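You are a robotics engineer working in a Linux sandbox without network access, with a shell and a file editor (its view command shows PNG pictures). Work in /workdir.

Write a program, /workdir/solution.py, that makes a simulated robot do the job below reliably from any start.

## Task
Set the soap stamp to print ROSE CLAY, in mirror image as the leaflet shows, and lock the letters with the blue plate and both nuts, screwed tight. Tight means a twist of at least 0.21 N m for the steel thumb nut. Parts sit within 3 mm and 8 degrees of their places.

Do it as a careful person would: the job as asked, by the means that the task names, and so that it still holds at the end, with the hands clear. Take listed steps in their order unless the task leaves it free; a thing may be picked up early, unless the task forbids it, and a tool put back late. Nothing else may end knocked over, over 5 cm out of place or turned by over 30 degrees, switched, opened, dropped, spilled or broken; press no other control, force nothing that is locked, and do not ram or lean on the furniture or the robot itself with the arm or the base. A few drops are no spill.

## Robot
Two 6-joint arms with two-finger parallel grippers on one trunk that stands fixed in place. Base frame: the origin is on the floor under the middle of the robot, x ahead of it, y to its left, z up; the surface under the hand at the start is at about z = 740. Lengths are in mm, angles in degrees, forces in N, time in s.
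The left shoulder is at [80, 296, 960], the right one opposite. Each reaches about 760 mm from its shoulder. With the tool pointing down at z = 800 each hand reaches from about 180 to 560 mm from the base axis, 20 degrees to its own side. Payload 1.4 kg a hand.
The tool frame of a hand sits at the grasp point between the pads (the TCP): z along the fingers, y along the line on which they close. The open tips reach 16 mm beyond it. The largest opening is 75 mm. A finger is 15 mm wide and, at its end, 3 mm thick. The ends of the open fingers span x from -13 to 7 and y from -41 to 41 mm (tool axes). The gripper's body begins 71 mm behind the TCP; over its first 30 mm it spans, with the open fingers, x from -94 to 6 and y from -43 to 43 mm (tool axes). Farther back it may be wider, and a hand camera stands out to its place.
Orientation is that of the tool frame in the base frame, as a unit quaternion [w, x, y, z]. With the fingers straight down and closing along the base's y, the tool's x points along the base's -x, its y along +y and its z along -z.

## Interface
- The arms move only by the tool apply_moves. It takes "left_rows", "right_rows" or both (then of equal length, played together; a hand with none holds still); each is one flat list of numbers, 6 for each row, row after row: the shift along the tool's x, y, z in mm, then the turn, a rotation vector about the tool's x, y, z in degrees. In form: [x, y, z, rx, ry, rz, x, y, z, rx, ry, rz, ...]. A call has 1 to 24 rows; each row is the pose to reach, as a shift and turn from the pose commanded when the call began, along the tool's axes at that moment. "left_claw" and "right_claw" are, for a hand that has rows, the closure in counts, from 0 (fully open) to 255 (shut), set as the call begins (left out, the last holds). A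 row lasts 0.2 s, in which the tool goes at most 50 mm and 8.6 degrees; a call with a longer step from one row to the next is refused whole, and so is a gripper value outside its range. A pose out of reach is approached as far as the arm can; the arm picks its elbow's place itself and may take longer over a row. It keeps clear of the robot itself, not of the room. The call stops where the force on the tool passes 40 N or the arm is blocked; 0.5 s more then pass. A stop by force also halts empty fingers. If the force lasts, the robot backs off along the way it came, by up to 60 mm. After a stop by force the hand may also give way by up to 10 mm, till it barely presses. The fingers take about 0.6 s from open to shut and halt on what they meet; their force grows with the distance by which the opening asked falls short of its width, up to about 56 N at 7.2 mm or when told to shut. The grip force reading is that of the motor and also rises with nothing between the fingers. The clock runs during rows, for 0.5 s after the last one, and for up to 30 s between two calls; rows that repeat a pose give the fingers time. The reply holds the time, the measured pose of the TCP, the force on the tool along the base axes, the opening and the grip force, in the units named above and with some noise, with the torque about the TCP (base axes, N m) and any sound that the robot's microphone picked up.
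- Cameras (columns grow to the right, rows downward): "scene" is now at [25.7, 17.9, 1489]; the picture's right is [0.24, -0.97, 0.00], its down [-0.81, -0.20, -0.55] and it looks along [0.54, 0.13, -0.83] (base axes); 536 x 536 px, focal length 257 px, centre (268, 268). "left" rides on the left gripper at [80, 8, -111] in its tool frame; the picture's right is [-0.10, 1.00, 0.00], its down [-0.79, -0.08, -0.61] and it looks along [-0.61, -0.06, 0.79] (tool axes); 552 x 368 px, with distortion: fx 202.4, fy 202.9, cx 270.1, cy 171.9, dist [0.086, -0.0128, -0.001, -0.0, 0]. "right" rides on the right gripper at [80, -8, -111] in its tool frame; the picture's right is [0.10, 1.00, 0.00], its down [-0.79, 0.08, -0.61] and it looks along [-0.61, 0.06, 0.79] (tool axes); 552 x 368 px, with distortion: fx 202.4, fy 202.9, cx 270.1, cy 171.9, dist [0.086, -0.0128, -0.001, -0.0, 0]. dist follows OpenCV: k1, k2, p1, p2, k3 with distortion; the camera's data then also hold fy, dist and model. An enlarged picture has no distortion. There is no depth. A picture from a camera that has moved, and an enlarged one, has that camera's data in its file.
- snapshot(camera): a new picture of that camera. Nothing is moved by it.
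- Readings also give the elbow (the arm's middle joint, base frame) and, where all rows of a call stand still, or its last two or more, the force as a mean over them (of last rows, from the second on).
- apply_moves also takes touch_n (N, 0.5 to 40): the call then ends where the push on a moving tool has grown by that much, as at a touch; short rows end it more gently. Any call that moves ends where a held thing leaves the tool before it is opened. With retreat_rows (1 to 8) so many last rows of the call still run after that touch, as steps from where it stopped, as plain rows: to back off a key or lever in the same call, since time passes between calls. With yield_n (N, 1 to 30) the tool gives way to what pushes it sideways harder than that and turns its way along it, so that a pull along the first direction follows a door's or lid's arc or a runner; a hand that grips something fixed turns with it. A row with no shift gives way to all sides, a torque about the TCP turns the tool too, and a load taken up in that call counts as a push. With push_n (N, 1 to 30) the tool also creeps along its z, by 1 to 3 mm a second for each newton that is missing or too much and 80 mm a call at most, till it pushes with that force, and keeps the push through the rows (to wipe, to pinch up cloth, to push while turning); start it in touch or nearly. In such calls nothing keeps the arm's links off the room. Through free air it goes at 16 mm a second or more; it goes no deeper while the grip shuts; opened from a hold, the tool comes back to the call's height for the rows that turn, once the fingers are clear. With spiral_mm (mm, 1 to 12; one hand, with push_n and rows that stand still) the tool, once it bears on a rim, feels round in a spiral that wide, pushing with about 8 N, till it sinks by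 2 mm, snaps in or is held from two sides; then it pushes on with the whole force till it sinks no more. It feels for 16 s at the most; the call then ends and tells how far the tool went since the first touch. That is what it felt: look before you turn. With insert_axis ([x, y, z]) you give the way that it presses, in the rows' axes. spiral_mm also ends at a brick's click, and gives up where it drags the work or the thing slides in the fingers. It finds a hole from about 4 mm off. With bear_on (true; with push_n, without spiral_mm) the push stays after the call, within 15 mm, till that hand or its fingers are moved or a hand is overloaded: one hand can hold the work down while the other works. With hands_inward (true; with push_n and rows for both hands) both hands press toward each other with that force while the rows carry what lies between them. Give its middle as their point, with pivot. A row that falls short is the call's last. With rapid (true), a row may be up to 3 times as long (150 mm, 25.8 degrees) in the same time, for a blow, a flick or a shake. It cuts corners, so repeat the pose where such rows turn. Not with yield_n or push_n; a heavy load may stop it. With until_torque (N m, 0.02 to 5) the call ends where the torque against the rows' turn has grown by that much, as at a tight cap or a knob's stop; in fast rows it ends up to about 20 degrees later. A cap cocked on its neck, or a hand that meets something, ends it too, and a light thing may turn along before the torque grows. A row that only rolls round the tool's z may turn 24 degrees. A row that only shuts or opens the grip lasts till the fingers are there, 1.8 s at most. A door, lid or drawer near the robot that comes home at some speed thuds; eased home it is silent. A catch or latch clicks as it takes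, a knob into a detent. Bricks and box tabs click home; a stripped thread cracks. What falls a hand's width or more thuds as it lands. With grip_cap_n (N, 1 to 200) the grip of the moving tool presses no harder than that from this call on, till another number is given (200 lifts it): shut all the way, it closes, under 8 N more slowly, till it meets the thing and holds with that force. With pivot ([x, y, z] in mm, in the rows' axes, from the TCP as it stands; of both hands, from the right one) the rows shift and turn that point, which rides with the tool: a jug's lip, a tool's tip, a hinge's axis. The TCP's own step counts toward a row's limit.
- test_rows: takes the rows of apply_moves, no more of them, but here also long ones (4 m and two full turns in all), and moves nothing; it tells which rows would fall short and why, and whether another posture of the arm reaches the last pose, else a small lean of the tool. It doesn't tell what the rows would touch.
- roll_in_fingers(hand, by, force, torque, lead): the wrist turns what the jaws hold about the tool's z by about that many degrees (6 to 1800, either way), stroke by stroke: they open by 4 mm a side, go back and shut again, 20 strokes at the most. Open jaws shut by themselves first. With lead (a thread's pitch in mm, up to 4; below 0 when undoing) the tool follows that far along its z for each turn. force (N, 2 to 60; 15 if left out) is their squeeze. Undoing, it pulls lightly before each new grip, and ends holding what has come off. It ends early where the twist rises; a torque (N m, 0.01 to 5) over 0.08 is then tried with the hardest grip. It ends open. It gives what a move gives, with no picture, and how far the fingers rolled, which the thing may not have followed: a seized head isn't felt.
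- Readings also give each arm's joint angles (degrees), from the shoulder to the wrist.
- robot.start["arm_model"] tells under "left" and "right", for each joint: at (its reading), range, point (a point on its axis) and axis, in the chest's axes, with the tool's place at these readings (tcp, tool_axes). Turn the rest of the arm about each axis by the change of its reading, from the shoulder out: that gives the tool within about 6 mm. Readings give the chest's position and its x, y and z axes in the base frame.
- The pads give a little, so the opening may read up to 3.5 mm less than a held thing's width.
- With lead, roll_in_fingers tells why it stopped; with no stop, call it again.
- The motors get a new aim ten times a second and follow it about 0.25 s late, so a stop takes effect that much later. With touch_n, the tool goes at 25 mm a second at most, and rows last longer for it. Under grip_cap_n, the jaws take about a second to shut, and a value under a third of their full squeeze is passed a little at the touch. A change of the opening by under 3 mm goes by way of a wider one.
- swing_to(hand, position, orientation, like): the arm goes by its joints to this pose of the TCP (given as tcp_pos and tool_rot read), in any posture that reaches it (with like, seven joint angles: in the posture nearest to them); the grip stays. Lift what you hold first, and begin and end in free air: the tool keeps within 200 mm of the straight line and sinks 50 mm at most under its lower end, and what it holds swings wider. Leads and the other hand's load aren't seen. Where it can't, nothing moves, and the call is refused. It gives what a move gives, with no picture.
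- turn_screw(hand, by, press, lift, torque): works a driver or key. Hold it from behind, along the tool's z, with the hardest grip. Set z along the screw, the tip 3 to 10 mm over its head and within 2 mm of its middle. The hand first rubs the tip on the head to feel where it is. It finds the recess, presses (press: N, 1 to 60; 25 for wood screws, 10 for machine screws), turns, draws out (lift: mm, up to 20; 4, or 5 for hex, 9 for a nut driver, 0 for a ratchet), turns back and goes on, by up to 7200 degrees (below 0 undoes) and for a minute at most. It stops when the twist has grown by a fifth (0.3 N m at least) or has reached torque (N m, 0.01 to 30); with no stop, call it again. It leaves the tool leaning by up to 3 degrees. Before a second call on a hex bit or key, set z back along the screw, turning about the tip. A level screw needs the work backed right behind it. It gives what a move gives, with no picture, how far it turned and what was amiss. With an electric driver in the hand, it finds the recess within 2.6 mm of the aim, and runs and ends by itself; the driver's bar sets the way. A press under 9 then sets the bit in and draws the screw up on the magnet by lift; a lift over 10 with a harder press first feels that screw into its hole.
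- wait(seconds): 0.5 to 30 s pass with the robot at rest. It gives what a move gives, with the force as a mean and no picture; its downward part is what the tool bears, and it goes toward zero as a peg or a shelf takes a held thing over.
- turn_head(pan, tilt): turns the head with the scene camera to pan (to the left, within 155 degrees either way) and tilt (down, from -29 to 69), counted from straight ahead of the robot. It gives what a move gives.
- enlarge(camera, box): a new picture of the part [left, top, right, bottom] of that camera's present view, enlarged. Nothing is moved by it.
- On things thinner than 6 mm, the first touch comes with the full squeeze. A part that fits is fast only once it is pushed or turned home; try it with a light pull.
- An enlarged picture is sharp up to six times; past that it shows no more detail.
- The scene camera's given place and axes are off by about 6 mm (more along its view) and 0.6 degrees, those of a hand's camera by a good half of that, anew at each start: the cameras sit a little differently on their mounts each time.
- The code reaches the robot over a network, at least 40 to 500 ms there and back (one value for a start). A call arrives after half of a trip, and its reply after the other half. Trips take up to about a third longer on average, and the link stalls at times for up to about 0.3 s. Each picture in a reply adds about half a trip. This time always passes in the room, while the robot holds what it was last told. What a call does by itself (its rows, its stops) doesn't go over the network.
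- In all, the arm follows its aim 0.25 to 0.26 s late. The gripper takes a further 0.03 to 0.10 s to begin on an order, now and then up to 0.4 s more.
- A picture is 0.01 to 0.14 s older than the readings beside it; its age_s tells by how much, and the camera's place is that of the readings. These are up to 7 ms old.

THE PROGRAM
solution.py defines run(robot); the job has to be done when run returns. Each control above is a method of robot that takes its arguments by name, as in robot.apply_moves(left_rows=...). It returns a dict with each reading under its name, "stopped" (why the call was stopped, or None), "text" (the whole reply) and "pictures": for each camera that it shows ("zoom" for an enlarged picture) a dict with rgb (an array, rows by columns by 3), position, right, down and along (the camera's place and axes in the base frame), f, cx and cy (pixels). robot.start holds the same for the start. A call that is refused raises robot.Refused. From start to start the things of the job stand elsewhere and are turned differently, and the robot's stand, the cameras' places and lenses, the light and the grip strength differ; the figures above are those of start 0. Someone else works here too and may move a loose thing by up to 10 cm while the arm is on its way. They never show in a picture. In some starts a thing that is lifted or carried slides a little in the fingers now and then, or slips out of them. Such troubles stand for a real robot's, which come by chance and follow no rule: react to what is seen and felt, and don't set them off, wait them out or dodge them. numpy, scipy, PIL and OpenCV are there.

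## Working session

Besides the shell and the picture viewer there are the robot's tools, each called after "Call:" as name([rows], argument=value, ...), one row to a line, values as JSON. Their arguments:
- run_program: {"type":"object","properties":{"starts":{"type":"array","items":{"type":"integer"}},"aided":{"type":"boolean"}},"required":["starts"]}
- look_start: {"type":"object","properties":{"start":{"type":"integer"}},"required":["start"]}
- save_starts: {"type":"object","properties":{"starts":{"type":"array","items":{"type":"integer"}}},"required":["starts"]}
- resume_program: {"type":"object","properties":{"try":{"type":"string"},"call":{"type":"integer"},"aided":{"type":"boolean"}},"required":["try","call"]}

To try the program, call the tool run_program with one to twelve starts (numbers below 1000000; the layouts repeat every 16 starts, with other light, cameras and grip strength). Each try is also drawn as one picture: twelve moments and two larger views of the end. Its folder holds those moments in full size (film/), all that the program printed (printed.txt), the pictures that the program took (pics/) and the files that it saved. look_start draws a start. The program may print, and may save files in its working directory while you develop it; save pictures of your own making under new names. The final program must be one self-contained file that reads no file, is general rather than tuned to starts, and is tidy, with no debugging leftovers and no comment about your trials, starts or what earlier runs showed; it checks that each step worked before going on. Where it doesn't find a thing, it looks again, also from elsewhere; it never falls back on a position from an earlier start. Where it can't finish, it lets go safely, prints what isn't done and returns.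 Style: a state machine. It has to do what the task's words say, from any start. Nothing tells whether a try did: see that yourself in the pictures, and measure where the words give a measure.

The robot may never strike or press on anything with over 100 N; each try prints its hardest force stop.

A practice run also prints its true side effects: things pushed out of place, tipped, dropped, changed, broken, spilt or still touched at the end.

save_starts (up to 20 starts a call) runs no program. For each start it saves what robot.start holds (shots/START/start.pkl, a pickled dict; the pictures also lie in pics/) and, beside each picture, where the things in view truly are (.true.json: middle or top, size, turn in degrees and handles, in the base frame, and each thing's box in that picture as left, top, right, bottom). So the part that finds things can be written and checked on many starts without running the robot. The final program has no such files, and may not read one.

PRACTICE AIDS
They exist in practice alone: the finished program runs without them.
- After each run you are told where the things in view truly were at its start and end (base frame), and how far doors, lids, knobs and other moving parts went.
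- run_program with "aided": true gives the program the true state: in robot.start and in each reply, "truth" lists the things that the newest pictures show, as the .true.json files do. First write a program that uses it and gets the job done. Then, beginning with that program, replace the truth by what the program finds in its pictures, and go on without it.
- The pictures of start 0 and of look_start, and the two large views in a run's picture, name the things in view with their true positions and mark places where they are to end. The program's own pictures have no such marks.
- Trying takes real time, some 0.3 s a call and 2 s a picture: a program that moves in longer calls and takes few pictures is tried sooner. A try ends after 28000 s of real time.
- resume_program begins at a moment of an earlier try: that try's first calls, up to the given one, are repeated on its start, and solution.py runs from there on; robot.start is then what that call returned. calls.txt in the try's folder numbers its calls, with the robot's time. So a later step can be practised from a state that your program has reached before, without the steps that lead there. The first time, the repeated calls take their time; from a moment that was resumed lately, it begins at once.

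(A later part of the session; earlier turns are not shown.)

```bash
cd /workdir && cat src/a_geom.py src/c_parts.py src/d_arm.py
```

```text
import collections
import contextlib
import copy
import functools
import itertools

import cv2
import numpy as np
from scipy.linalg import block_diag
from scipy.optimize import linear_sum_assignment
from scipy.spatial.transform import Rotation


# ---------------------------------------------------------------- poses

X, Y, Z = np.eye(3)


def pose(place=(0, 0, 0), axes=None):
    T = np.eye(4)
    T[:3, 3] = place
    if axes is not None:
        T[:3, :3] = axes
    return T


def shift(x=0.0, y=0.0, z=0.0):
    return pose((x, y, z))


def turn(axis, degrees=1.0):
    return pose(axes=cv2.Rodrigues(np.radians(degrees) * np.asarray(axis, float))[0])


def inv(T):
    return pose(-T[:3, :3].T @ T[:3, 3], T[:3, :3].T)


def carry(T, points):
    return np.asarray(points, float) @ T[:3, :3].T + T[:3, 3]


def twist(T):
    """Shift (mm) and rotation vector (degrees) of a pose."""
    return np.r_[T[:3, 3], Rotation.from_matrix(T[:3, :3]).as_rotvec(degrees=True)]


def untwist(six):
    return pose(six[:3], turn(six[3:])[:3, :3])


def flat(x, y, z, yaw):
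    return shift(x, y, z) @ turn(Z, yaw)


def levelled(T, z):
    return flat(*T[:2, 3], z, yaw_of(T))


def yaw_of(T):
    return np.degrees(np.arctan2(T[1, 0] - T[0, 1], T[0, 0] + T[1, 1]))


def tilt_of(T):
    return np.degrees(np.arccos(np.clip(T[2, 2], -1, 1)))


def wrap(angle, period=360.0):
    return (angle + period / 2) % period - period / 2


def norm(v):
    return np.linalg.norm(v, axis=-1)


def unit(v):
    return v / (norm(v)[..., None] + 1e-9)


def corners(low, high):
    return np.array(list(itertools.product(*zip(low, high))), float)


# ---------------------------------------------------------------- the parts
# Each part's frame has its origin in the middle of its underside. The holder's red strip lies at its -y.

TABLE = 740.0
HOLDER_TOP, POCKET_DEPTH, STUD_X, STUD_TOP = 23.0, 12.0, 72.0, 37.0
FOOT_TOP, BLOCK_TOP, LETTER_TOP, PLATE_TOP, NUT_TOP, REST_TOP = 12.0, 29.3, 31.0, 6.0, 18.0, 16.0
POCKETS = {letter: np.array([28.5 - 19.0 * i, y]) for word, y in (('ROSE', 17.0), ('CLAY', -17.0))
           for i, letter in enumerate(word)}
FINGER = ((15.5, -6, 2.7), (-11, -25, 7.5), (-46, -55, 22), (-71, -94, 24))  # z, least x and thickness


def holder_shape():
    s, z = Shape(), HOLDER_TOP
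    for centre in POCKETS.values():
        for out, along, reach, half in ((X, Y, 7.3, 9.3), (Y, X, 9.3, 7.3)):
            for side in (out, -out):
                for flare, drop, view in ((0.0, 0.7, dict(seen=-side)), (0.45, 0.0, dict(unseen=-side))):
                    middle = np.r_[centre, z - drop] + (reach + flare) * side
                    s.line(middle - half * along, middle + half * along, -side, DARK, pitch=4, tag=10+(drop>0), **view)
    for a in (1, -1):
        s.line((a * 92, -38, z), (a * 92, 38, z), -a * X, ANY, pitch=4, tag=1)
        s.line((a * 92, -38, z), (a * 33, -38, z), Y, ANY, pitch=5, tag=2)
        s.line((a * 30, -32, z + 2), (a * 30, -38, z + 2), -a * X, RED, unseen=a * X, tag=30)
    s.line((-92, 38, z), (92, 38, z), -Y, ANY, pitch=5, tag=3)
    s.line((-30, -32, z + 2), (30, -32, z + 2), -Y, RED, unseen=Y, tag=31)
    s.line((-30, -32, z), (30, -32, z), Z, RED, seen=Y, tag=33)
    s.line((-30, -38, z + 2), (30, -38, z + 2), Y, RED, unseen=-Y, tag=32)
    return s.done()


def block_shape(with_step=False):
    s, fine = Shape(), dict(pitch=1.5, trim=1.0)
    s.frame((0, 0, BLOCK_TOP), 6.52, 6.52, 1, DARK, tag=1, **fine)
    for a in (1, -1):
        for out, along, reach, half in ((a * X, Y, 6.85, 8.85), (a * Y, X, 8.85, 6.85)):
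            ends = [reach * out + b * half * along + 0.2 * Z for b in (1, -1)]
            s.line(*ends, Z, BRASS, seen=out, unseen=-Z, tag=2, **fine)
            s.line(*ends, -out, BRASS, seen=-Z, unseen=out, tag=3, **fine)
            if with_step:
                s.line(*(end + (FOOT_TOP - 0.2) * Z for end in ends), -Z, ANY, seen=out, weight=2, **fine)
            ends = [6.85 * (out + b * along) + (BLOCK_TOP - 0.2) * Z for b in (1, -1)]
            s.line(*ends, -Z, BRASS, seen=out, unseen=Z, tag=4, **fine)
        for b in (1, -1):
            for wide, low, high in ((8.85, 0, FOOT_TOP), (6.85, FOOT_TOP + 5, BLOCK_TOP)):
                ends = (a * 6.85, b * wide, low), (a * 6.85, b * wide, high)
                s.line(*ends, -b * Y, BRASS, seen=a * X, unseen=b * Y, tag=5+(low>0), **fine)
                s.line(*ends, -a * X, BRASS, seen=b * Y, unseen=a * X, tag=7+(low>0), **fine)
    return s.done()


def plate_shape(s=None, base=0.0):
    s, z = s or Shape(), base + PLATE_TOP
    for a in (1, -1):
        for height, view, into_x, into_y in ((z, 'unseen', -a * X, -a * Y), (base + 0.4, 'seen', Z, Z)):
            s.line((a * 88, -29, height), (a * 88, 29, height), into_x, BLUE, pitch=4, tag=1+10*(height<1), **{view: a * X})
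            s.line((-88, a * 29, height), (88, a * 29, height), into_y, BLUE, pitch=4, tag=2+10*(height<1), **{view: a * Y})
        s.frame((0, a * 17, z), 37, 7.45, -1, BLUE, pitch=4, tag=3)
        s.ring((a * STUD_X, 0, z), 4.65, -1, BLUE, 12, tag=4)
    return s.done()


def rim_shape():
    """What shows of the holder with the plate on it."""
    s, z = Shape(), HOLDER_TOP
    for a in (1, -1):
        s.line((a * 92, -38, z), (a * 92, 38, z), -a * X, ANY, seen=(a * .87, 0, .5), pitch=4, tag=21)
        s.line((a * 92, -38, z), (a * 33, -38, z), Y, ANY, seen=(0, -.6, .8), pitch=4, tag=22)
    s.line((-92, 38, z), (92, 38, z), -Y, ANY, seen=(0, .6, .8), pitch=4, tag=23)
    s.line((-30, -38, z + 2), (30, -38, z + 2), Y, RED, unseen=-Y, tag=32)
    return s.done()


def nut_shape():
    s = Shape()
    s.ring((0, 0, NUT_TOP), 13.7, 1, ANY, 40, tag=1)
    s.ring((0, 0, NUT_TOP), 4.41, -1, ANY, 20, tag=2)
    return s.done()


def fallen_nut_shape():
    s = Shape()
    for z, face in ((NUT_TOP, Z), (0, -Z)):
        s.ring((0, 0, z), 13.7, 1, ANY, 30, seen=face)
        s.ring((0, 0, z), 4.41, -1, ANY, 12, seen=face)
        for a in range(0, 360, 12):
            before, out, after = (turn(Z, a + d * face[2])[:3, 0] for d in (-6, 0, 6))
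            s.line(13.7 * before + z * Z, 13.7 * after + z * Z, -face, ANY, seen=out, unseen=face, trim=0)
            s.line(13.9 * out, 13.9 * out + NUT_TOP * Z, -out, ANY, seen=before + 0.03 * out, unseen=after, pitch=2)
    return s.done()


def finger_shape(opening):
    """The fingers as the hand's camera sees them, in the tool's frame."""
    s, h = Shape(), opening / 2
    for a in (1, -1):
        s.line((6.8, a * (h + 3.27), 11.6), (6.8, a * (h + 7.01), -9.4), -a * Y, DARK, seen=X, pitch=2, trim=0)
        s.line((6.8, a * (h + 8.83), -15.4), (6.8, a * (h + 15.47), -31.4), -a * Y, DARK, seen=X, pitch=2, trim=0)
        s.line((-8.7, a * h, 11.6), (-24.2, a * h, -10.4), a * Y, DARK, seen=-a * Y, pitch=3, trim=0)
        s.line((6.8, a * (h + .6), 14.6), (6.8, a * (h + 2), 14.6), -Z, DARK, seen=X, pitch=.7, trim=0, weight=4)
    return s.done()


def finger_hulls(opening):
    """Convex pieces of the two fingers, in the tool's frame."""
    cuts = [[(x, y, z) for x in (back, 7) for y in (opening / 2, opening / 2 + thick)] for z, back, thick in FINGER]
    return [np.array(a + b) * (1, side, 1) for a, b in zip(cuts, cuts[1:]) for side in (1, -1)]


SHAPES = {'holder': holder_shape(), 'block': block_shape(), 'plate': plate_shape(), 'nut': nut_shape(),
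          'rim': rim_shape(), 'covered': plate_shape(rim_shape(), HOLDER_TOP),
          'fallen block': block_shape(True), 'fallen nut': fallen_nut_shape(), 'fallen plate': plate_shape()}
FALLEN = {'block': [shift(z=height) @ turn(Y, lean) @ turn(Z, roll) @ shift(z=-15) for height, lean, roll in (
              (6.85, 90, 0), (8.45, 96.6, 90), (16, 180, 0), (6.85, 90, 180), (8.45, 96.6, 270))],
          'nut': [shift(z=13.9) @ turn(Y, 90) @ shift(z=-NUT_TOP / 2)], 'plate': []}


# ---------------------------------------------------------------- kinematics

JOINT_LIMITS = np.array([[-148, 173], [-88, 118], [24, 175], [-88, 88], [2, 178], [-118, 118]], float)
UPPER_ARM, FOREARM, FOREARM_BEND = 264.0, np.hypot(245, 60), np.degrees(np.arctan2(60, 245))
WRIST_LINK, TCP_IN_WRIST = 74.0, np.array([44.0, 0.0, 166.3])
JOINT_STIFFNESS = np.array([80, 75, 75, 12, 11, 10])  # N m per radian


def forward(side, q):
    """The tool's pose at these joint angles; side is 1 for the left arm and -1 for the right one."""
    return (shift(60, 300 * side, 960) @ turn(Z, -side * q[0]) @ shift(x=20) @ turn(Y, q[1]) @ shift(z=UPPER_ARM)
            @ turn(Y, q[2] - 90) @ shift(245, 0, 60) @ turn(Y, q[3] + 90) @ shift(z=WRIST_LINK)
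            @ turn(X, side * (90 - q[4])) @ turn(Z, -side * q[5]) @ shift(*TCP_IN_WRIST))


def joints_for(side, T):
    """Joint angles for a tool pose, or None where it lies too far away."""
    wrist = T[:3, 3] - T[:3, :3] @ TCP_IN_WRIST - (60, 300 * side, 960)
    azimuth = np.arctan2(wrist[1], wrist[0])
    out, across = np.array([np.cos(azimuth), np.sin(azimuth), 0]), np.array([-np.sin(azimuth), np.cos(azimuth), 0])
    along = T[:3, 2]
    lean, pitch = np.arcsin(np.clip(along @ across, -1, 1)), np.arctan2(-along[2], along @ out)
    ahead, up = wrist @ out - WRIST_LINK * np.cos(pitch) - 20, wrist[2] + WRIST_LINK * np.sin(pitch)
    span = np.hypot(ahead, up)
    if not 20 < span < UPPER_ARM + FOREARM:
        return None
    shoulder = np.arctan2(ahead, up) - np.arccos((UPPER_ARM ** 2 + span ** 2 - FOREARM ** 2) / (2 * UPPER_ARM * span))
    elbow = np.arccos((span ** 2 - UPPER_ARM ** 2 - FOREARM ** 2) / (2 * UPPER_ARM * FOREARM)) + np.radians(FOREARM_BEND)
    unrolled = -(out * np.sin(pitch) + Z * np.cos(pitch))
    roll = np.arctan2(T[:3, 0] @ np.cross(along, unrolled), T[:3, 0] @ unrolled)
    return np.degrees([-side * azimuth, shoulder, elbow, pitch - shoulder - elbow + np.pi / 2,
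                       np.pi / 2 + side * lean, -side * roll])


def joint_room(side, T):
    """How many degrees the nearest joint is from its end at this pose; below zero when out of reach."""
    q = joints_for(side, T)
    return -99.0 if q is None else min((q - JOINT_LIMITS[:, 0]).min(), (JOINT_LIMITS[:, 1] - q).min())


def pressing(side, T, force):
    """The aim at which the soft joints put this force on whatever keeps the tool at the pose."""
    q = joints_for(side, T)
    if q is None:
        return T
    levers = np.array([forward(side, q + d)[:3, 3] - T[:3, 3] for d in 0.1 * np.eye(6)]) / 1000 / np.radians(0.1)
    return forward(side, q + np.degrees(levers @ force / JOINT_STIFFNESS))


def downward(yaw, tilt=0.0):
    """Fingers down, closing across the heading yaw, and leaning so that they point that way by tilt."""
    return turn(Z, yaw) @ turn(Y, 180 - tilt)


def between(A, B, share):
    step = twist(inv(A) @ B)
    return A @ untwist(step * share)


# ---------------------------------------------------------------- an arm

class Trouble(Exception):
    """A step did not go as it should."""


class Link:
    """The robot's controls together with the latest readings."""

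    def __init__(self, robot):
        self.robot, self.readings = robot, robot.start
        START.append(robot.start)  # DEV

    def __call__(self, control, **arguments):
        reply = getattr(self.robot, control)(**arguments)
        LOG.append((control, arguments, reply))  # DEV
        if 'clock' in reply:
            self.readings = reply
        return reply


def camera_pose(picture):
    u, _, v = np.linalg.svd(np.c_[picture['right'], picture['down'], picture['along']])
    return pose(picture['position'], u @ v)


def table_colour(picture):
    """The commonest bright, slightly warm colour of a picture."""
    rgb = np.asarray(picture['rgb'], np.float32)[::3, ::3].reshape(-1, 3)
    bright = rgb[rgb.sum(1) > 0.75 * np.percentile(rgb.sum(1), 75)]
    bright = bright[bright.max(1) < 250] if (bright.max(1) < 250).sum() > 50 else bright
    return np.median(bright / bright.mean(1, keepdims=True), 0) * np.median(bright.mean(1))


class Errors:
    """How far the tool truly lies from its reading: a Gaussian process over offsets of the joints, of the
    base and of the hand, and a rest that changes slowly from pose to pose."""

    REST = np.array([4, 4, 2.5, .2, .2, .2])

    def __init__(self, side):
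        self.side, self.seen = side, []
        self.offsets, self.places, self.weights = np.zeros(24), np.zeros((0, 12)), np.zeros((0, 6))

    def features(self, T):
        wrist, shoulder = T[:3, 3] - T[:3, :3] @ TCP_IN_WRIST, np.array([60, 300 * self.side, 960])
        out = unit((wrist - shoulder) * (1, 1, 0))
        across = np.array([-out[1], out[0], 0])
        link = unit(T[:3, 2] - across * (T[:3, 2] @ across))
        axes = np.array([Z, across, across, across, np.cross(across, link), T[:3, 2]]) * np.c_[[.8, .8, .8, 2, 2, 2]]
        hinges = np.array([shoulder, shoulder, shoulder + UPPER_ARM * Z, wrist - WRIST_LINK * link, wrist, wrist])
        columns = np.zeros((4, 6, 6))
        columns[0] = np.c_[np.radians(np.cross(axes, T[:3, 3] - hinges)), axes]
        for block, (frame, mm, degrees) in zip(columns[1:], ((np.eye(3), 5, .4), (T[:3, :3].T, 1.5, .5),
                                                             (np.array([out, across, Z]), 5, 1.5))):
            block[:3, :3], block[3:, 3:] = mm * frame, degrees * frame
        return columns.reshape(24, 6).T, np.r_[T[:3, 3] / 120, T[:3, :3].ravel() / 1.2]

    def add(self, reading, error, spread):
        self.seen = self.seen[-59:] + [(*self.features(reading), error, spread)]
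        linear, self.places, errors, spreads = (np.array(column) for column in zip(*self.seen))
        linear, nearness = linear.reshape(-1, 24), np.exp(-.5 * norm(self.places[:, None] - self.places) ** 2)
        K = linear @ linear.T + np.kron(nearness, np.diag(self.REST)) + block_diag(*spreads)
        weights = np.linalg.solve(K, errors.ravel())
        self.offsets, self.weights = linear.T @ weights, weights.reshape(-1, 6)

    def at(self, reading):
        linear, place = self.features(reading)
        return linear @ self.offsets + self.REST * (np.exp(-.5 * norm(self.places - place) ** 2) @ self.weights)


class Arm:
    """One arm. Its poses are true ones: the readings put right by what its camera has seen."""

    def __init__(self, link, name):
        self.link, self.name, self.side = link, name, 1 if name == 'left' else -1
        picture = link('snapshot', camera=name)['pictures'][name]
        self.lens = picture['f'], np.array([picture['cx'], picture['cy']]), np.array(picture['rgb'].shape[1::-1])
        self.mount = inv(self.reading) @ camera_pose(picture)
        self.white = table_colour(picture)
        self.aim, self.adrift = self.reading, True
        self.errors = Errors(self.side)
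        self.parked_at, self.fingers_found = None, False

    def read(self, what):
        return self.link.readings[f'{self.name}_{what}']

    @property
    def reading(self):
        w, x, y, z = self.read('tool_rot')
        return pose(self.read('tcp_pos'), Rotation.from_quat([x, y, z, w]).as_matrix())

    @property
    def opening(self):
        return self.read('opening')

    @property
    def joints(self):
        return np.delete(self.read('joint angles'), 2)

    def true_pose(self, reading):
        error = self.errors.at(reading)
        return pose(reading[:3, 3] + error[:3], turn(error[3:])[:3, :3] @ reading[:3, :3])

    def reading_for(self, T):
        reading = T
        for _ in range(2):
            error = self.errors.at(reading)
            reading = pose(T[:3, 3] - error[:3], turn(-error[3:])[:3, :3] @ T[:3, :3])
        return reading

    @property
    def tool(self):
        return self.true_pose(self.reading)

    def learn(self, fit, known, doubt):
        """A part seen at the fit's pose is known to lie elsewhere, give or take the doubt along its axes."""
        reading, tool = self.reading, known @ inv(fit.T) @ self.tool
        axes, lever = known[:3, :3], tool[:3, 3] - known[:3, 3]
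        effect = np.block([[axes, np.radians(np.cross(axes.T, lever).T)], [np.zeros((3, 3)), axes]])
        spread = 4 * np.linalg.inv(fit.information + 1e-3 * np.eye(6)) + np.diag(np.square(doubt))
        say('   innovation', np.r_[tool[:3, 3] - self.tool[:3, 3], twist(tool @ inv(self.tool))[3:]])  # DEV
        self.errors.add(reading, np.r_[tool[:3, 3] - reading[:3, 3], twist(tool @ inv(reading))[3:]],
                        effect @ spread @ effect.T)

    def play(self, aims, opening=None, **options):
        """Run through these aims (in terms of the readings), one row each or as many as the step needs."""
        degrees = 21.0 if options.get('rapid') else 8.2
        aims = [row for A, B in zip([self.aim] + aims, aims) for row in self.line(A, B, 48.0, degrees)]
        if opening is not None:
            options[f'{self.name}_claw'] = int(round(np.clip(255 * (1 - opening / 75), 0, 255)))
        self.parked_at = None
        for part in np.array_split(np.arange(len(aims)), -(-len(aims) // 24)):
            rows = [float(v) for i in part for v in twist(inv(self.aim) @ aims[i])]
            reply = self.link('apply_moves', **{f'{self.name}_rows': rows}, **options)
            self.aim = aims[part[-1]]
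            trace(self, reply)  # DEV
            if 'out of reach' in reply['text']: say('REACH', reply['text'][reply['text'].index('out of reach'):][:130])  # DEV
            self.adrift |= bool(reply['stopped']) or 'out of reach' in reply['text']
            if reply['stopped']:
                self.aim = self.reading
                if 'until_torque' in options and 'torque' in reply['stopped']:
                    break
                raise Trouble(reply['stopped'])
        return reply

    def anchor(self):
        """A stop or a pose out of reach shifts the robot's aim. Set it anew, to where the tool is."""
        self.aim = self.reading
        with contextlib.suppress(self.link.robot.Refused):
            self.adrift = bool(self.link('swing_to', hand=self.name, position=self.read('tcp_pos'),
                                         orientation=self.read('tool_rot'), like=self.read('joint angles'))['stopped'])
        say('   anchor', self.adrift, twist(inv(self.aim) @ self.reading))  # DEV

    def off(self, aim):
        return norm(self.reading[:3, 3] - aim[:3, 3])

    def line(self, start, end, step=45.0, degrees=8.0):
        size = twist(inv(start) @ end)
        count = int(max(1, np.ceil(norm(size[:3]) / step), np.ceil(norm(size[3:]) / degrees)))
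        return [between(start, end, (i + 1) / count) for i in range(count)]

    def raised(self, T, height):
        """The pose at no less than this height, drawn in toward the shoulder as far as the joints need."""
        T = shift(z=max(0.0, height - T[2, 3])) @ T
        inward = unit(((60, 300 * self.side, 0) - T[:3, 3]) * (1, 1, 0))
        drawn = [shift(*(inward * d)) @ T for d in range(0, 200, 3)]
        return next((P for P in drawn if joint_room(self.side, P) > 0.5), T)

    def arc(self, start, end, height):
        """Rows from one pose to another by way of the joints, no lower than this height."""
        a, b = joints_for(self.side, start), joints_for(self.side, end)
        if a is None or b is None:
            return self.line(start, end)
        fine = [self.raised(forward(self.side, a + (b - a) * s), height) for s in np.linspace(0, 1, 61)]
        sizes = np.array([twist(inv(A) @ B) for A, B in zip(fine, fine[1:])])
        effort = np.r_[0, np.cumsum(np.maximum(norm(sizes[:, :3]) / 44, norm(sizes[:, 3:]) / 7.7) + 1e-6)]
        count = int(np.ceil(effort[-1]))
        at = np.interp(np.arange(1, count) * effort[-1] / count, effort, np.arange(61))
        return [between(fine[int(i)], fine[int(i) + 1], i % 1) for i in at] + [end]

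    def travel(self, T, height, rest=2, **options):
        """Up to this height, across and down to the pose."""
        end = self.reading_for(T)
        above = [self.raised(P, height) for P in (self.aim, end)]
        aims = [above[0]] * 2 * bool(above[0][2, 3] > self.aim[2, 3] + 1) + self.arc(above[0], above[1], height)
        if above[1][2, 3] > end[2, 3] + 1:
            aims += [above[1], end]
        self.play(aims + [end] * rest, **options)
        if self.adrift or self.off(end) > 12:
            self.anchor()
            self.play([end] * 3)
        if self.off(end) > 20:
            raise Trouble('the hand does not get there')

    @property
    def lag(self):
        """How far the aim lies beyond where the tool has come to rest."""
        return (self.aim[:3, 3] - self.reading[:3, 3]).clip(-6, 6)

    def descend(self, T, tolerance=2.2):
        """Across and straight down to the pose, making up for the lag; how far off the tool ends."""
        end = self.reading_for(T)
        for attempt in range(3):
            goal = shift(*self.lag) @ end
            above = self.raised(goal, self.aim[2, 3])
            aims = [self.aim] + [above] * 2 * (attempt == 0)
            self.play(aims[1:] + self.line(aims[-1], goal, 12) + [goal])
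            if self.off(end) < tolerance:
                break
        return self.off(end)

    def touch_down(self):
        """Sink until the tool bears on something, as it shows by staying behind."""
        for _ in range(3):
            high = self.reading
            self.play([shift(z=-down) @ self.aim for down in (3, 6, 9, 9)])
            if self.reading[2, 3] > self.aim[2, 3] + 5 and self.reading[2, 3] > high[2, 3] - 5:
                break

    def rise(self, height, opening=None, **options):
        """Set the jaws, if told to, and then go straight up to this height."""
        low, high = self.raised(self.aim, min(height, self.aim[2, 3] + 20)), self.raised(self.aim, height)
        wait = [self.aim] * (0 if opening is None else 3)
        self.play(wait + self.line(self.aim, low, 10) + [high, high], opening, **options)
        if self.adrift:
            self.anchor()

    def slacken(self):
        """Stop pushing."""
        if self.adrift:
            self.anchor()
        elif self.off(self.aim) > 5:
            self.play([self.reading] * 2)

    def look(self, points, margin=8, hide_fingers=True):
        """An enlarged picture of the place where these points lie."""
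        f, centre, size = self.lens
        seen = carry(inv(self.tool @ self.mount), points)
        pixels = f * seen[:, :2] / np.maximum(seen[:, 2:], 30) + centre
        low, high = np.maximum(pixels.min(0) - margin, 0), np.minimum(pixels.max(0) + margin, size)
        half = np.clip(((high - low) / size).max(), 1 / 6, 0.9) * size / 2
        middle = np.clip((low + high) / 2, half, size - half)
        box = [int(v) for v in np.r_[middle - half, middle + half].round()]
        picture = self.link('enlarge', camera=self.name, box=box)['pictures']['zoom']
        view = View(picture, self.tool @ self.mount, self.white)
        for hull in finger_hulls(self.opening) if hide_fingers else []:
            view.hide(carry(self.tool, hull))
        return view

    def find_fingers(self):
        """Put right where the camera sits on the hand, by its picture of the open fingers."""
        shape, tool = finger_shape(self.opening), self.tool
        view = self.look(carry(tool, shape.at), 14, hide_fingers=False)
        sight = self.mount[:3, 2]
        found = search_edges(view, shape, [tool @ shift(*(sight * d)) for d in range(-10, 7, 2)], 45)
        fit = fit_edges([view], shape, found[0][1], [8, 8, 8, .05, .05, .05], prior=tool)
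        say('fingers', self.name, twist(inv(tool) @ fit.T), fit.support)  # DEV
        if fit.support > 0.6:
            self.mount, self.fingers_found = inv(fit.T) @ view.camera, True
```

```bash
cd /workdir && cat src/f_plan.py
```

```text
# ---------------------------------------------------------------- things and the room round them

SOLIDS = {'holder': [corners((-92, -38, 0), (92, 38, HOLDER_TOP + 2))]
          + [corners((x - 4, -4, 0), (x + 4, 4, STUD_TOP)) for x in (STUD_X, -STUD_X)],
          'rest': [corners((x - 6, -36, 0), (x + 6, 36, REST_TOP)) for x in (50, -50)],
          'block': [corners((-7, -9, 0), (7, 9, LETTER_TOP))],
          'plate': [corners((-88, -29, 0), (88, 29, PLATE_TOP))],
          'nut': [corners((-13, -13, 0), (13, 13, NUT_TOP))]}


class Part:
    """A thing on the table. Once it is in its place on the holder, seat is its pose there."""

    def __init__(self, name, kind, T, seat=None):
        self.name, self.kind, self.T, self.seat = name, kind, T, seat

    @property
    def solids(self):
        return [carry(self.T, solid) for solid in SOLIDS[self.kind]]

    @property
    def corners(self):
        return np.vstack(self.solids)

    @property
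    def place(self):
        return self.T[:3, 3]

    @property
    def upright(self):
        return tilt_of(self.T) < 25

    @property
    def shape(self):
        return SHAPES[self.kind if self.upright else 'fallen ' + self.kind]

    @property
    def top(self):
        return self.place[2] + SOLIDS[self.kind][0][-1, 2]

    def covers(self, place, margin=0.0):
        """Whether this place lies over the part."""
        return (np.abs(carry(inv(self.T), place)[:2]) < SOLIDS[self.kind][0][-1, :2] + margin).all()


class Obstacles:
    """Solids, each taken as an upright box that reaches down to the table."""

    def __init__(self, solids):
        boxes = [cv2.minAreaRect(np.float32(solid[:, :2])) for solid in solids]
        self.middles, self.halves = (np.array([box[i] for box in boxes]).reshape(-1, 2) / (i + 1) for i in (0, 1))
        self.axes = np.array([turn(Z, box[2])[:2, :2] for box in boxes]).reshape(-1, 2, 2)
        self.tops = np.array([solid[:, 2].max() for solid in solids])

    def gaps(self, points):
        """How near each box comes to each point."""
        local = (points[None, :, :2] - self.middles[:, None]) @ self.axes
        return np.maximum((np.abs(local) - self.halves[:, None]).max(2), points[:, 2] - self.tops[:, None])

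    def clearance(self, points, floor=0.0):
        return self.gaps(points)[self.tops > floor + 3].min(initial=99.0)


def grid(low, high, pitch):
    sides = [np.linspace(a, b, int(np.ceil(abs(b - a) / pitch)) + 1) for a, b in zip(low, high)]
    return np.array(list(itertools.product(*sides)))


@functools.lru_cache
def hand_points(opening):
    """Points on the fingers, the gripper's body and the camera, in the tool's frame."""
    depths, backs, widths = np.array(FINGER[::-1]).T
    points = [grid((-105, -43, -71), (6, 43, -71), 15), grid((-105, -43, -101), (-105, 43, -71), 15),
              grid((68, -32, -123), (92, 32, -99), 13)]
    for z, side in itertools.product((16, 11, 5, -2, -11, -22, -34, -46, -58), (1, -1)):
        inner, outer = opening / 2, opening / 2 + np.interp(z, depths, widths)
        points.append(grid((np.interp(z, depths, backs), side * inner, z), (7, side * outer, z), 12))
    return np.vstack(points)


def about(point, R):
    return shift(*point) @ R @ shift(*-np.asarray(point, float))


# ---------------------------------------------------------------- ways to hold a part

PAD = 11.0
Grip = collections.namedtuple('Grip', 'width openings heights offsets twists tilt foot lean')
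GRIPS = {'block': Grip(13.3, (36, 24), (23.5, 21), (0,), (0, 12, -12, 24, -24), 18, 8, 20),
         'nut': Grip(28.2, (50, 40), (11, 9), (0,), (0,), 10, 14, 42),
         'plate': Grip(57.5, (75,), (2, 2), (0, 25, -25, 68, -68), (0, 9, -9, 18, -18), 10, 88, 8)}
TILTS = (-32, -15, 0, 10, 20, 30, 40, 48, 56)
Grasp = collections.namedtuple('Grasp', 'cost tool hold opening')


def lowest(tool, opening=30):
    return carry(tool, hand_points(opening))[:, 2].min()


def grasps(part):
    """Ways to take a part: the tool's pose, and the part's pose in the tool once the jaws have squared it."""
    grip, T = GRIPS[part.kind], part.T
    floor = part.corners[:, 2].min() + 1.5
    if part.kind == 'plate':
        floor = max(floor - 4.5, TABLE - 1)
    turns = {'block': range(0, 360, 90), 'plate': (0, 180), 'nut': range(0, 360, 20)}[part.kind]
    for quarter, offset, tilt in itertools.product(turns, grip.offsets, TILTS):
        across, point = T[:3, :3] @ turn(Z, quarter)[:3, 1], carry(T, (offset, 0, grip.heights[not part.upright]))
        if abs(across[2]) > 0.35 or (part.upright and tilt < 0):
            continue
        tool = shift(*point) @ downward(np.degrees(np.arctan2(-across[0], across[1])), tilt) @ shift(z=-PAD)
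        raised = max(0.0, floor - lowest(tool))
        if raised > 7:
            continue
        tool = shift(z=raised) @ tool
        squared = about(point, turn(np.cross(across, tool[:3, 1]), np.degrees(1))) @ T
        hold = inv(tool) @ squared @ turn(Z, quarter if part.kind == 'nut' else 0)
        for twisted, opening in itertools.product(grip.twists, grip.openings):
            cost = (abs(tilt - grip.tilt) / 25 + (twisted / 16) ** 2 + abs(offset) / 40
                    + 1.5 * (opening != grip.openings[0]))
            yield Grasp(cost, about(point, turn(Z, twisted)) @ tool, hold, opening)


def tilt_in(hold):
    """The tool's tilt when the part that it holds stands upright."""
    return np.degrees(np.arctan2(-hold[0, 2], -hold[2, 2]))


def setting(kind, hold, T):
    """The tool's pose that sets the held part down at this pose, or so near to it that it rights itself."""
    tool, grip = T @ inv(hold), GRIPS[kind]
    lean = np.clip(tilt_in(inv(tool)), -32, 52 if tilt_of(T) < 25 else 46) - tilt_in(inv(tool))
    if abs(lean) > grip.lean or abs(tool[2, 1]) > 0.4:
        return None
    edge = T[:3, 3] - grip.foot * np.sign(lean) * np.cross(tool[:3, 1], Z)
    return about(edge, turn(tool[:3, 1], -lean)) @ tool


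# ---------------------------------------------------------------- ways into the holder
# A way is a row of steps in the holder's frame, from where the part hovers to where it is pressed home.
# Each step is a pose of the part and the force with which it is to press there.

Step = collections.namedtuple('Step', 'pose force')


def seats(part):
    if part.kind == 'nut':
        return [shift(x, 0, HOLDER_TOP + PLATE_TOP) for x in (STUD_X, -STUD_X)]
    if part.kind == 'plate':
        return [flat(0, 0, HOLDER_TOP, half) for half in (0, 180)]
    halves = (0, 180) if part.name in 'OS' else (0,)
    return [flat(*POCKETS[part.name], HOLDER_TOP - POCKET_DEPTH, half) for half in halves]


def block_way(seat, toward):
    """One corner of the foot dips into the pocket and is pushed into the pocket's corner; then the block
    is righted and sinks."""
    toward = np.array(toward)
    keys = [  # lean, shift toward that corner in x and y, height over the rim, sideways and downward force
        (1, 0, -7, 8, 0, 0), (1, -5.5, -7, 7, 0, 0), (1, -5.5, -7, 4, 0, 0), (1, -5.5, -7, 1, 0, 0),
        (1, -5.5, -7, -1, 0, 2), (1, -5.5, -7, -1.5, 0, 4), (1, -4, -5, -2, 0.5, 5), (1, -2, -2.5, -2.5, 1.2, 5),
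        (1, 0, 0, -3, 2, 5), (1, 0, 0, -3.5, 3.3, 5), (1, 0, 0, -4, 4.5, 5), (1, 0, 0, -4, 4.5, 5),
        (.75, 0, 0, -4.5, 4.5, 6), (.5, 0, 0, -5, 4, 6), (.25, 0, 0, -6, 3.5, 7), (0, 0, 0, -7, 2.5, 7),
        (-.2, 0, 0, -8, 1, 8), (0, 0, 0, -10, -1, 7), (0, 0, 0, -11, 0, 6), (0, 0, 0, -11, 0, 6)]
    return [Step(shift(*(seat[:2, 3] + toward * (x, y)), HOLDER_TOP + z)
                 @ about(np.r_[toward * (7, 9), 0], turn((-11 * toward[1], 13 * toward[0], 0), lean))
                 @ pose(axes=seat[:3, :3]), np.r_[push * toward, -down]) for lean, x, y, z, push, down in keys]


def plate_way(seat, side):
    """One long bar goes down beside a row of letters; the plate slides along until the row is in its window,
    is drawn against it, and is then levelled and stirred down over the studs."""
    keys = [(22, 4, z, 0, 0, down) for z, down in ((50, 0), (45, 0), (40, 0), (37, 2), (36, 4), (36, 4))]
    keys += [(22, 4, 36, 5 * np.sin(a), 0, 4) for a in np.radians(np.arange(20, 361, 20))]
    keys += [(22, 2, 35, 0, -1.5, 4), (22, 0, 34, 0, -3.5, 4), (22, 0, 34, 0, -3.5, 4)]
    keys += [(max(0, 22 - 2 * i), 0, min(34, 40 - 0.8 * i), 3.5 * np.sin(0.9 * i), -3.5 * np.cos(0.9 * i), 6)
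             for i in range(1, 20)] + [(0, 0, 24, 0, 0, 6)] * 2
    return [Step(shift(0, side * y, z) @ about((0, side * 24.5, 0), turn(X, -side * roll)) @ pose(axes=seat[:3, :3]),
                 np.array([along, side * across, -down])) for roll, y, z, along, across, down in keys]


def nut_way(seat, start, sweep):
    """The nut is set on the stud's end, stirred until it finds it, and turned."""
    keys = [(0, 6, 0, 0, 0), (0, 3, 0, 0, 0), (0, 0, 0, 0, 1), (0, -1, 0, 0, 4), (0, -1, 0, 0, 4)]
    keys += [(0, -1, r * np.cos(0.7 * i), r * np.sin(0.7 * i), 4) for i, r in enumerate(np.linspace(1.2, 3.5, 20))]
    keys += [(a, -1, 0, 0, 5) for a in np.linspace(0, sweep, int(sweep / 7.5) + 2)]
    return [Step(flat(*seat[:2, 3], STUD_TOP + z, start - a), np.array([x, y, -down])) for a, z, x, y, down in keys]


HAND_CORNERS = np.vstack([corners((-105, -43, -101), (6, 43, -71)), corners((68, -32, -123), (92, 32, -99))])
TRUNK_FRONT = (174, 882)  # x and z within which no part of a hand can go
LAST_RESORT = 8.0


def meets_trunk(reading):
    return (carry(reading, HAND_CORNERS)[:, ::2] < TRUNK_FRONT).all(1).any()


def distance(side, places):
    return norm(np.asarray(places)[..., :2] - (60, 300 * side))


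def strain(arm, tool):
    """The cost of working at this pose: small where the joints have room, endless where they have not."""
    if joint_room(arm.side, tool) < -15:
        return np.inf
    reading = arm.reading_for(tool)
    if meets_trunk(reading):
        return np.inf
    out = unit((reading[:3, 3] - (60, 300 * arm.side, 0)) * (1, 1, 0))
    for spare, cost in ((8, 0.0), (1, LAST_RESORT)):
        room = min(joint_room(arm.side, shift(*(spare * out + up * Z)) @ reading) for up in (0, 25))
        if room > 1.5:
            return cost + max(0.0, 20 - room) ** 2 / 150 + max(0.0, 245 - reading[0, 3]) / 6
    return np.inf


def stroke(arm, axis, hold):
    """The heading at which a stroke on a nut at this place begins, and how far it can turn."""
    outward = np.degrees(np.arctan2(axis[1] - 300 * arm.side, axis[0] - 60))
    free = [a for a in range(0, 101, 20)
            if all(strain(arm, flat(*axis, outward + s * a) @ inv(hold)) < LAST_RESORT for s in (1, -1))]
    half = max((a for i, a in enumerate(free) if a == 20 * i), default=0)
    return outward + half, 2 * half


# ---------------------------------------------------------------- what to do with a part

Move = collections.namedtuple('Move', 'cost arm grasp spot')
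Way = collections.namedtuple('Way', 'cost seat steps')
NOWHERE = Move(np.inf, None, None, None)


def cheapest(options, default=None):
    return min((option for option in options if option.cost < np.inf), key=lambda option: option.cost, default=default)


class Planner:
    """Plans for one part among the others. Tool poses at which something went wrong before cost more."""

    def __init__(self, arms, part, parts, holder, setbacks=(), keep_free=()):
        self.arms, self.part, self.H, self.setbacks, self.keep_free = arms, part, holder, setbacks, keep_free
        self.others = [other for other in parts if other is not part]
        self.obstacles = Obstacles([solid for other in self.others for solid in other.solids])
        self.known_ways = {}

    def shunned(self, arm, tool):
        return 2.0 * sum(by is arm and norm(twist(inv(T) @ tool) / [30, 30, 30, 7, 7, 7]) < 1 for by, T in self.setbacks)

    def effort(self, arm, tool, opening, floor=TABLE):
        """The cost of having the open hand at this pose."""
        cost = strain(arm, tool)
        if cost < np.inf:
            gap = self.obstacles.clearance(carry(tool, hand_points(opening)), floor)
            cost += np.inf if gap < -2 else max(0.0, 10 - gap) ** 2 / 20 + self.shunned(arm, tool)
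        return cost

    def ways(self, arm, hold):
        part, tilt = self.part, tilt_in(hold)
        taken = [other.seat[:3, 3] for other in self.others if other.seat is not None and other.kind == part.kind]
        if abs(hold[1, 1]) < 0.9 or not (5 if part.kind == 'block' else -8) < tilt < (43 if part.kind == 'plate' else 33):
            return
        for seat in seats(part):
            if part.kind == 'block':
                for toward in itertools.product((1, -1), repeat=2):
                    crowded = any(norm(place - seat[:3, 3] - 19 * toward[0] * X) < 1 for place in taken)
                    yield 4.0 * crowded, seat, block_way(seat, toward)
            elif part.kind == 'plate':
                yield from ((abs(tilt) / 20, seat, plate_way(seat, side)) for side in (1, -1))
            elif not any(norm(place - seat[:3, 3]) < 1 for place in taken):
                start, sweep = stroke(arm, carry(self.H, seat[:3, 3] + 8 * Z), hold)
                if sweep >= 120:
                    yield (200 - sweep) / 40, seat, nut_way(seat, start - yaw_of(self.H), sweep)

    def way(self, arm, hold):
        """The best way for this arm to put the part in its place, held like that."""
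        key = (arm.name,) + tuple(np.round(hold[:3].ravel(), 1))
        if key not in self.known_ways:
            options, best = [], Way(np.inf, None, None)
            for cost, seat, steps in self.ways(arm, hold):
                first, last = (self.H @ step.pose @ inv(hold) for step in (steps[0], steps[-1]))
                cost += max(strain(arm, first), strain(arm, last)) + self.shunned(arm, first)
                options.append(Way(cost, seat, steps))
            for way in sorted(options, key=lambda way: way.cost):
                if way.cost < best.cost:
                    best = cheapest([best, way._replace(cost=way.cost + 5 * self.hampered(arm, hold, way))], best)
            self.known_ways[key] = best
        return self.known_ways[key]

    def hampered(self, arm, hold, way):
        """Whether the arm lacks the room to push sideways as the way asks."""
        aims = (pressing(arm.side, arm.reading_for(self.H @ P @ inv(hold)), self.H[:3, :3] @ force)
                for P, force in way.steps[::2] if norm(force[:2]) > 3.4)
        return any(meets_trunk(aim) or joint_room(arm.side, aim) < 0.5 for aim in aims)

    def picks(self):
        """The best way for each arm to come by each hold."""
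        best, floor = {}, self.part.corners[:, 2].min()
        for grasp, arm in itertools.product(list(grasps(self.part)), self.arms):
            key = (arm.name,) + tuple(np.round(grasp.hold[:3].ravel(), 1))
            if grasp.cost < best.get(key, NOWHERE).cost:
                cost = grasp.cost + self.effort(arm, grasp.tool, grasp.opening, floor)
                best[key] = cheapest([best.get(key, NOWHERE), Move(cost, arm, grasp, None)], NOWHERE)
        return sorted((move for move in best.values() if move.arm), key=lambda move: move.cost)

    def direct(self, picks):
        return cheapest([move._replace(cost=move.cost + self.way(move.arm, move.grasp.hold).cost) for move in picks],
                        NOWHERE)

    def by_the_table(self, picks):
        """Where to stand the part so that it can then be taken to its place, or else where to lay it
        so that it can then be stood up."""
        postures = [np.eye(4)] + ([] if self.part.upright else FALLEN[self.part.kind][:2] + FALLEN[self.part.kind][3:])
        return next((move for posture in postures for move in [self.set_aside(picks, posture)] if move.arm), NOWHERE)

    def set_aside(self, picks, posture):
        kind = self.part.kind
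        lying = Part(self.part.name, kind, shift(z=TABLE) @ posture)

        def onward(arm, hold):
            if lying.upright:
                return self.way(arm, hold).cost
            return np.inf if setting(kind, hold, np.eye(4)) is None else 0.0

        finals = {(arm.name,) + tuple(np.round(grasp.hold[:3].ravel(), 1)):
                  Move(grasp.cost + onward(arm, grasp.hold), arm, grasp, None)
                  for grasp in reversed(list(grasps(lying))) for arm in self.arms}
        finals, picks = ([move for arm in self.arms for move in sorted(
            (m for m in moves if m.arm is arm and m.cost < np.inf), key=lambda m: m.cost)[:6]]
            for moves in (finals.values(), [m for m in picks if setting(kind, m.grasp.hold, posture) is not None]))
        if not picks:
            return NOWHERE
        spots = grid((270, -420, TABLE), (540, 460, TABLE), 22)
        crowd = Obstacles([solid for other in self.others for solid in other.solids] + list(self.keep_free))
        room = crowd.gaps(spots - 99 * Z).min(0)
        awkward = sum(np.min([m.cost + (distance(m.arm.side, spots) - 420).clip(0) / 40 for m in moves], 0)
                      for moves in (picks, finals) if moves)
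        awkward = awkward + (75 - room).clip(0) / 20 + (norm(spots - self.H[:3, 3]) + norm(spots - self.part.place)) / 500
        found = []
        for i in [i for i in awkward.argsort() if room[i] > 38][:60]:
            options = [self.through(flat(*spots[i], yaw) @ posture, picks, finals, crowd) for yaw in range(0, 360, 30)]
            found += [move._replace(cost=move.cost + awkward[i] / 2) for move in options if move.arm]
            if len(found) > 12:
                break
        return cheapest(found, NOWHERE)

    def through(self, T, picks, finals, crowd):
        body = carry(T, grid(*SOLIDS[self.part.kind][0][[0, -1]], 10))
        if crowd.clearance(body - 99 * Z) < 22 or body[:, 0].min() < AREA[0, 0] + 45:
            return NOWHERE
        after = 0.0
        if finals:
            after = min(m.cost + self.effort(m.arm, T @ inv(m.grasp.hold), m.grasp.opening) for m in finals)
        if after == np.inf:
            return NOWHERE
        headings = range(0, 360, 60) if self.part.kind == 'nut' else (0,)
        tools = [(m, T @ turn(Z, a), setting(self.part.kind, m.grasp.hold, T @ turn(Z, a))) for m in picks for a in headings]
        return cheapest([m._replace(cost=m.cost + after + self.effort(m.arm, tool, m.grasp.opening), spot=spot)
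                         for m, spot, tool in tools if tool is not None], NOWHERE)

    def best(self, picks):
        """Straight to its place where that goes well, else by way of a spot on the table."""
        direct = self.direct(picks)
        if direct.cost < 3.5:
            return direct
        detour = self.by_the_table(picks)
        return cheapest([direct, detour._replace(cost=detour.cost / 2 + 2.5)], NOWHERE)


# ---------------------------------------------------------------- bringing the holder within reach

Drag = collections.namedtuple('Drag', 'cost arm tools poses blockers')
TRAIL, WORK_REACH = 115.0, 500.0


def overreach(H, reach):
    """By how much the pockets and the studs lie farther from the shoulders than this, at the worst."""
    pockets, studs = carry(H, corners((-29, -17, 0), (29, 17, 0))), carry(H, [(x, 0, 0) for x in (STUD_X, -STUD_X)])
    return max(min(distance(side, pockets).max() for side in (1, -1)),
               np.minimum(distance(1, studs), distance(-1, studs)).max()) - reach


def trailed(H, end, heading, length):
    """The holder's poses, 10 mm apart, while the stud at this end is drawn along a straight line."""
    stud, along, poses = carry(H, (end * STUD_X, 0, 0)), end * H[:3, 0], [H]
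    step = 10 * turn(Z, heading)[:3, 0]
    for _ in range(int(length / 10)):
        stud, along = stud + step, unit(step + TRAIL * along)
        poses.append(flat(*(stud - STUD_X * along), np.degrees(np.arctan2(end * along[1], end * along[0]))))
    return poses


def plan_drag(arms, holder, parts, movable):
    """How to draw the holder nearer by a stud, and which of the movable parts are in the way."""
    loose = [part for part in parts if part is not holder and part.seat is None]
    points = [np.vstack([grid(*solid[[0, -2]], 12) for solid in SOLIDS[part.kind]]) for part in loose]
    owner = np.repeat(np.arange(len(loose)), [len(p) for p in points])
    points = np.vstack([carry(part.T, p) for part, p in zip(loose, points)] + [np.zeros((0, 3))])
    options = []
    for end, heading in itertools.product((1, -1), range(0, 360, 12)):
        poses, blockers = trailed(holder.T, end, heading, 300), set()
        pushed = max(0.0, -end * holder.T[:3, 0] @ turn(Z, heading)[:3, 0])
        gaps = [(np.abs(carry(inv(P), points)[:, :2]) - (92, 38)).max(1) for P in poses]
        for i, P in enumerate(poses[1:], 1):
            blockers |= {loose[k] for k in owner[gaps[i] < np.minimum(gaps[0] - 0.5, 12 + 0.6 * i)]}
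            if blockers - set(movable) or carry(P, SOLIDS['holder'][0])[:, 0].min() < AREA[0, 0] + 40 or pushed * i > 5:
                break
            handed = sum(min(distance(side, part.place) - 540, 1) > 0 or distance(side, P[:3, 3]) > WORK_REACH - 35
                         for part in movable for side in [max((1, -1), key=lambda s: -distance(s, part.place))])
            cost = (max(0.0, overreach(P, WORK_REACH - 25)) / 4 + max(0.0, overreach(P, WORK_REACH - 70)) / 50 + i / 12
                    + abs(wrap(yaw_of(P) - yaw_of(holder.T))) / 60 + 2 * pushed + len(blockers) + 0.4 * handed
                    + max(0.0, 275 - carry(P, SOLIDS['holder'][0])[:, 0].min()) / 15)
            if overreach(P, 0) < overreach(holder.T, 0) - 15:
                options.append((cost, end, poses[:i + 1], sorted(blockers, key=lambda part: part.name)))
    for cost, end, poses, blockers in sorted(options, key=lambda option: option[0])[:200]:
        drags = []
        for arm, heading, tilt in itertools.product(arms, range(0, 360, 30), (10, 20, 30, 40)):
            hold = shift(end * STUD_X, 0, HOLDER_TOP + 8) @ downward(heading, tilt) @ shift(z=-PAD)
            tools = [P @ hold for P in poses]
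            drags.append(Drag(tilt / 20 + max(strain(arm, tools[i]) for i in (0, len(tools) // 2, -1)), arm, tools,
                              poses, blockers))
        if cheapest(drags):
            return cheapest(drags)
    return None
```

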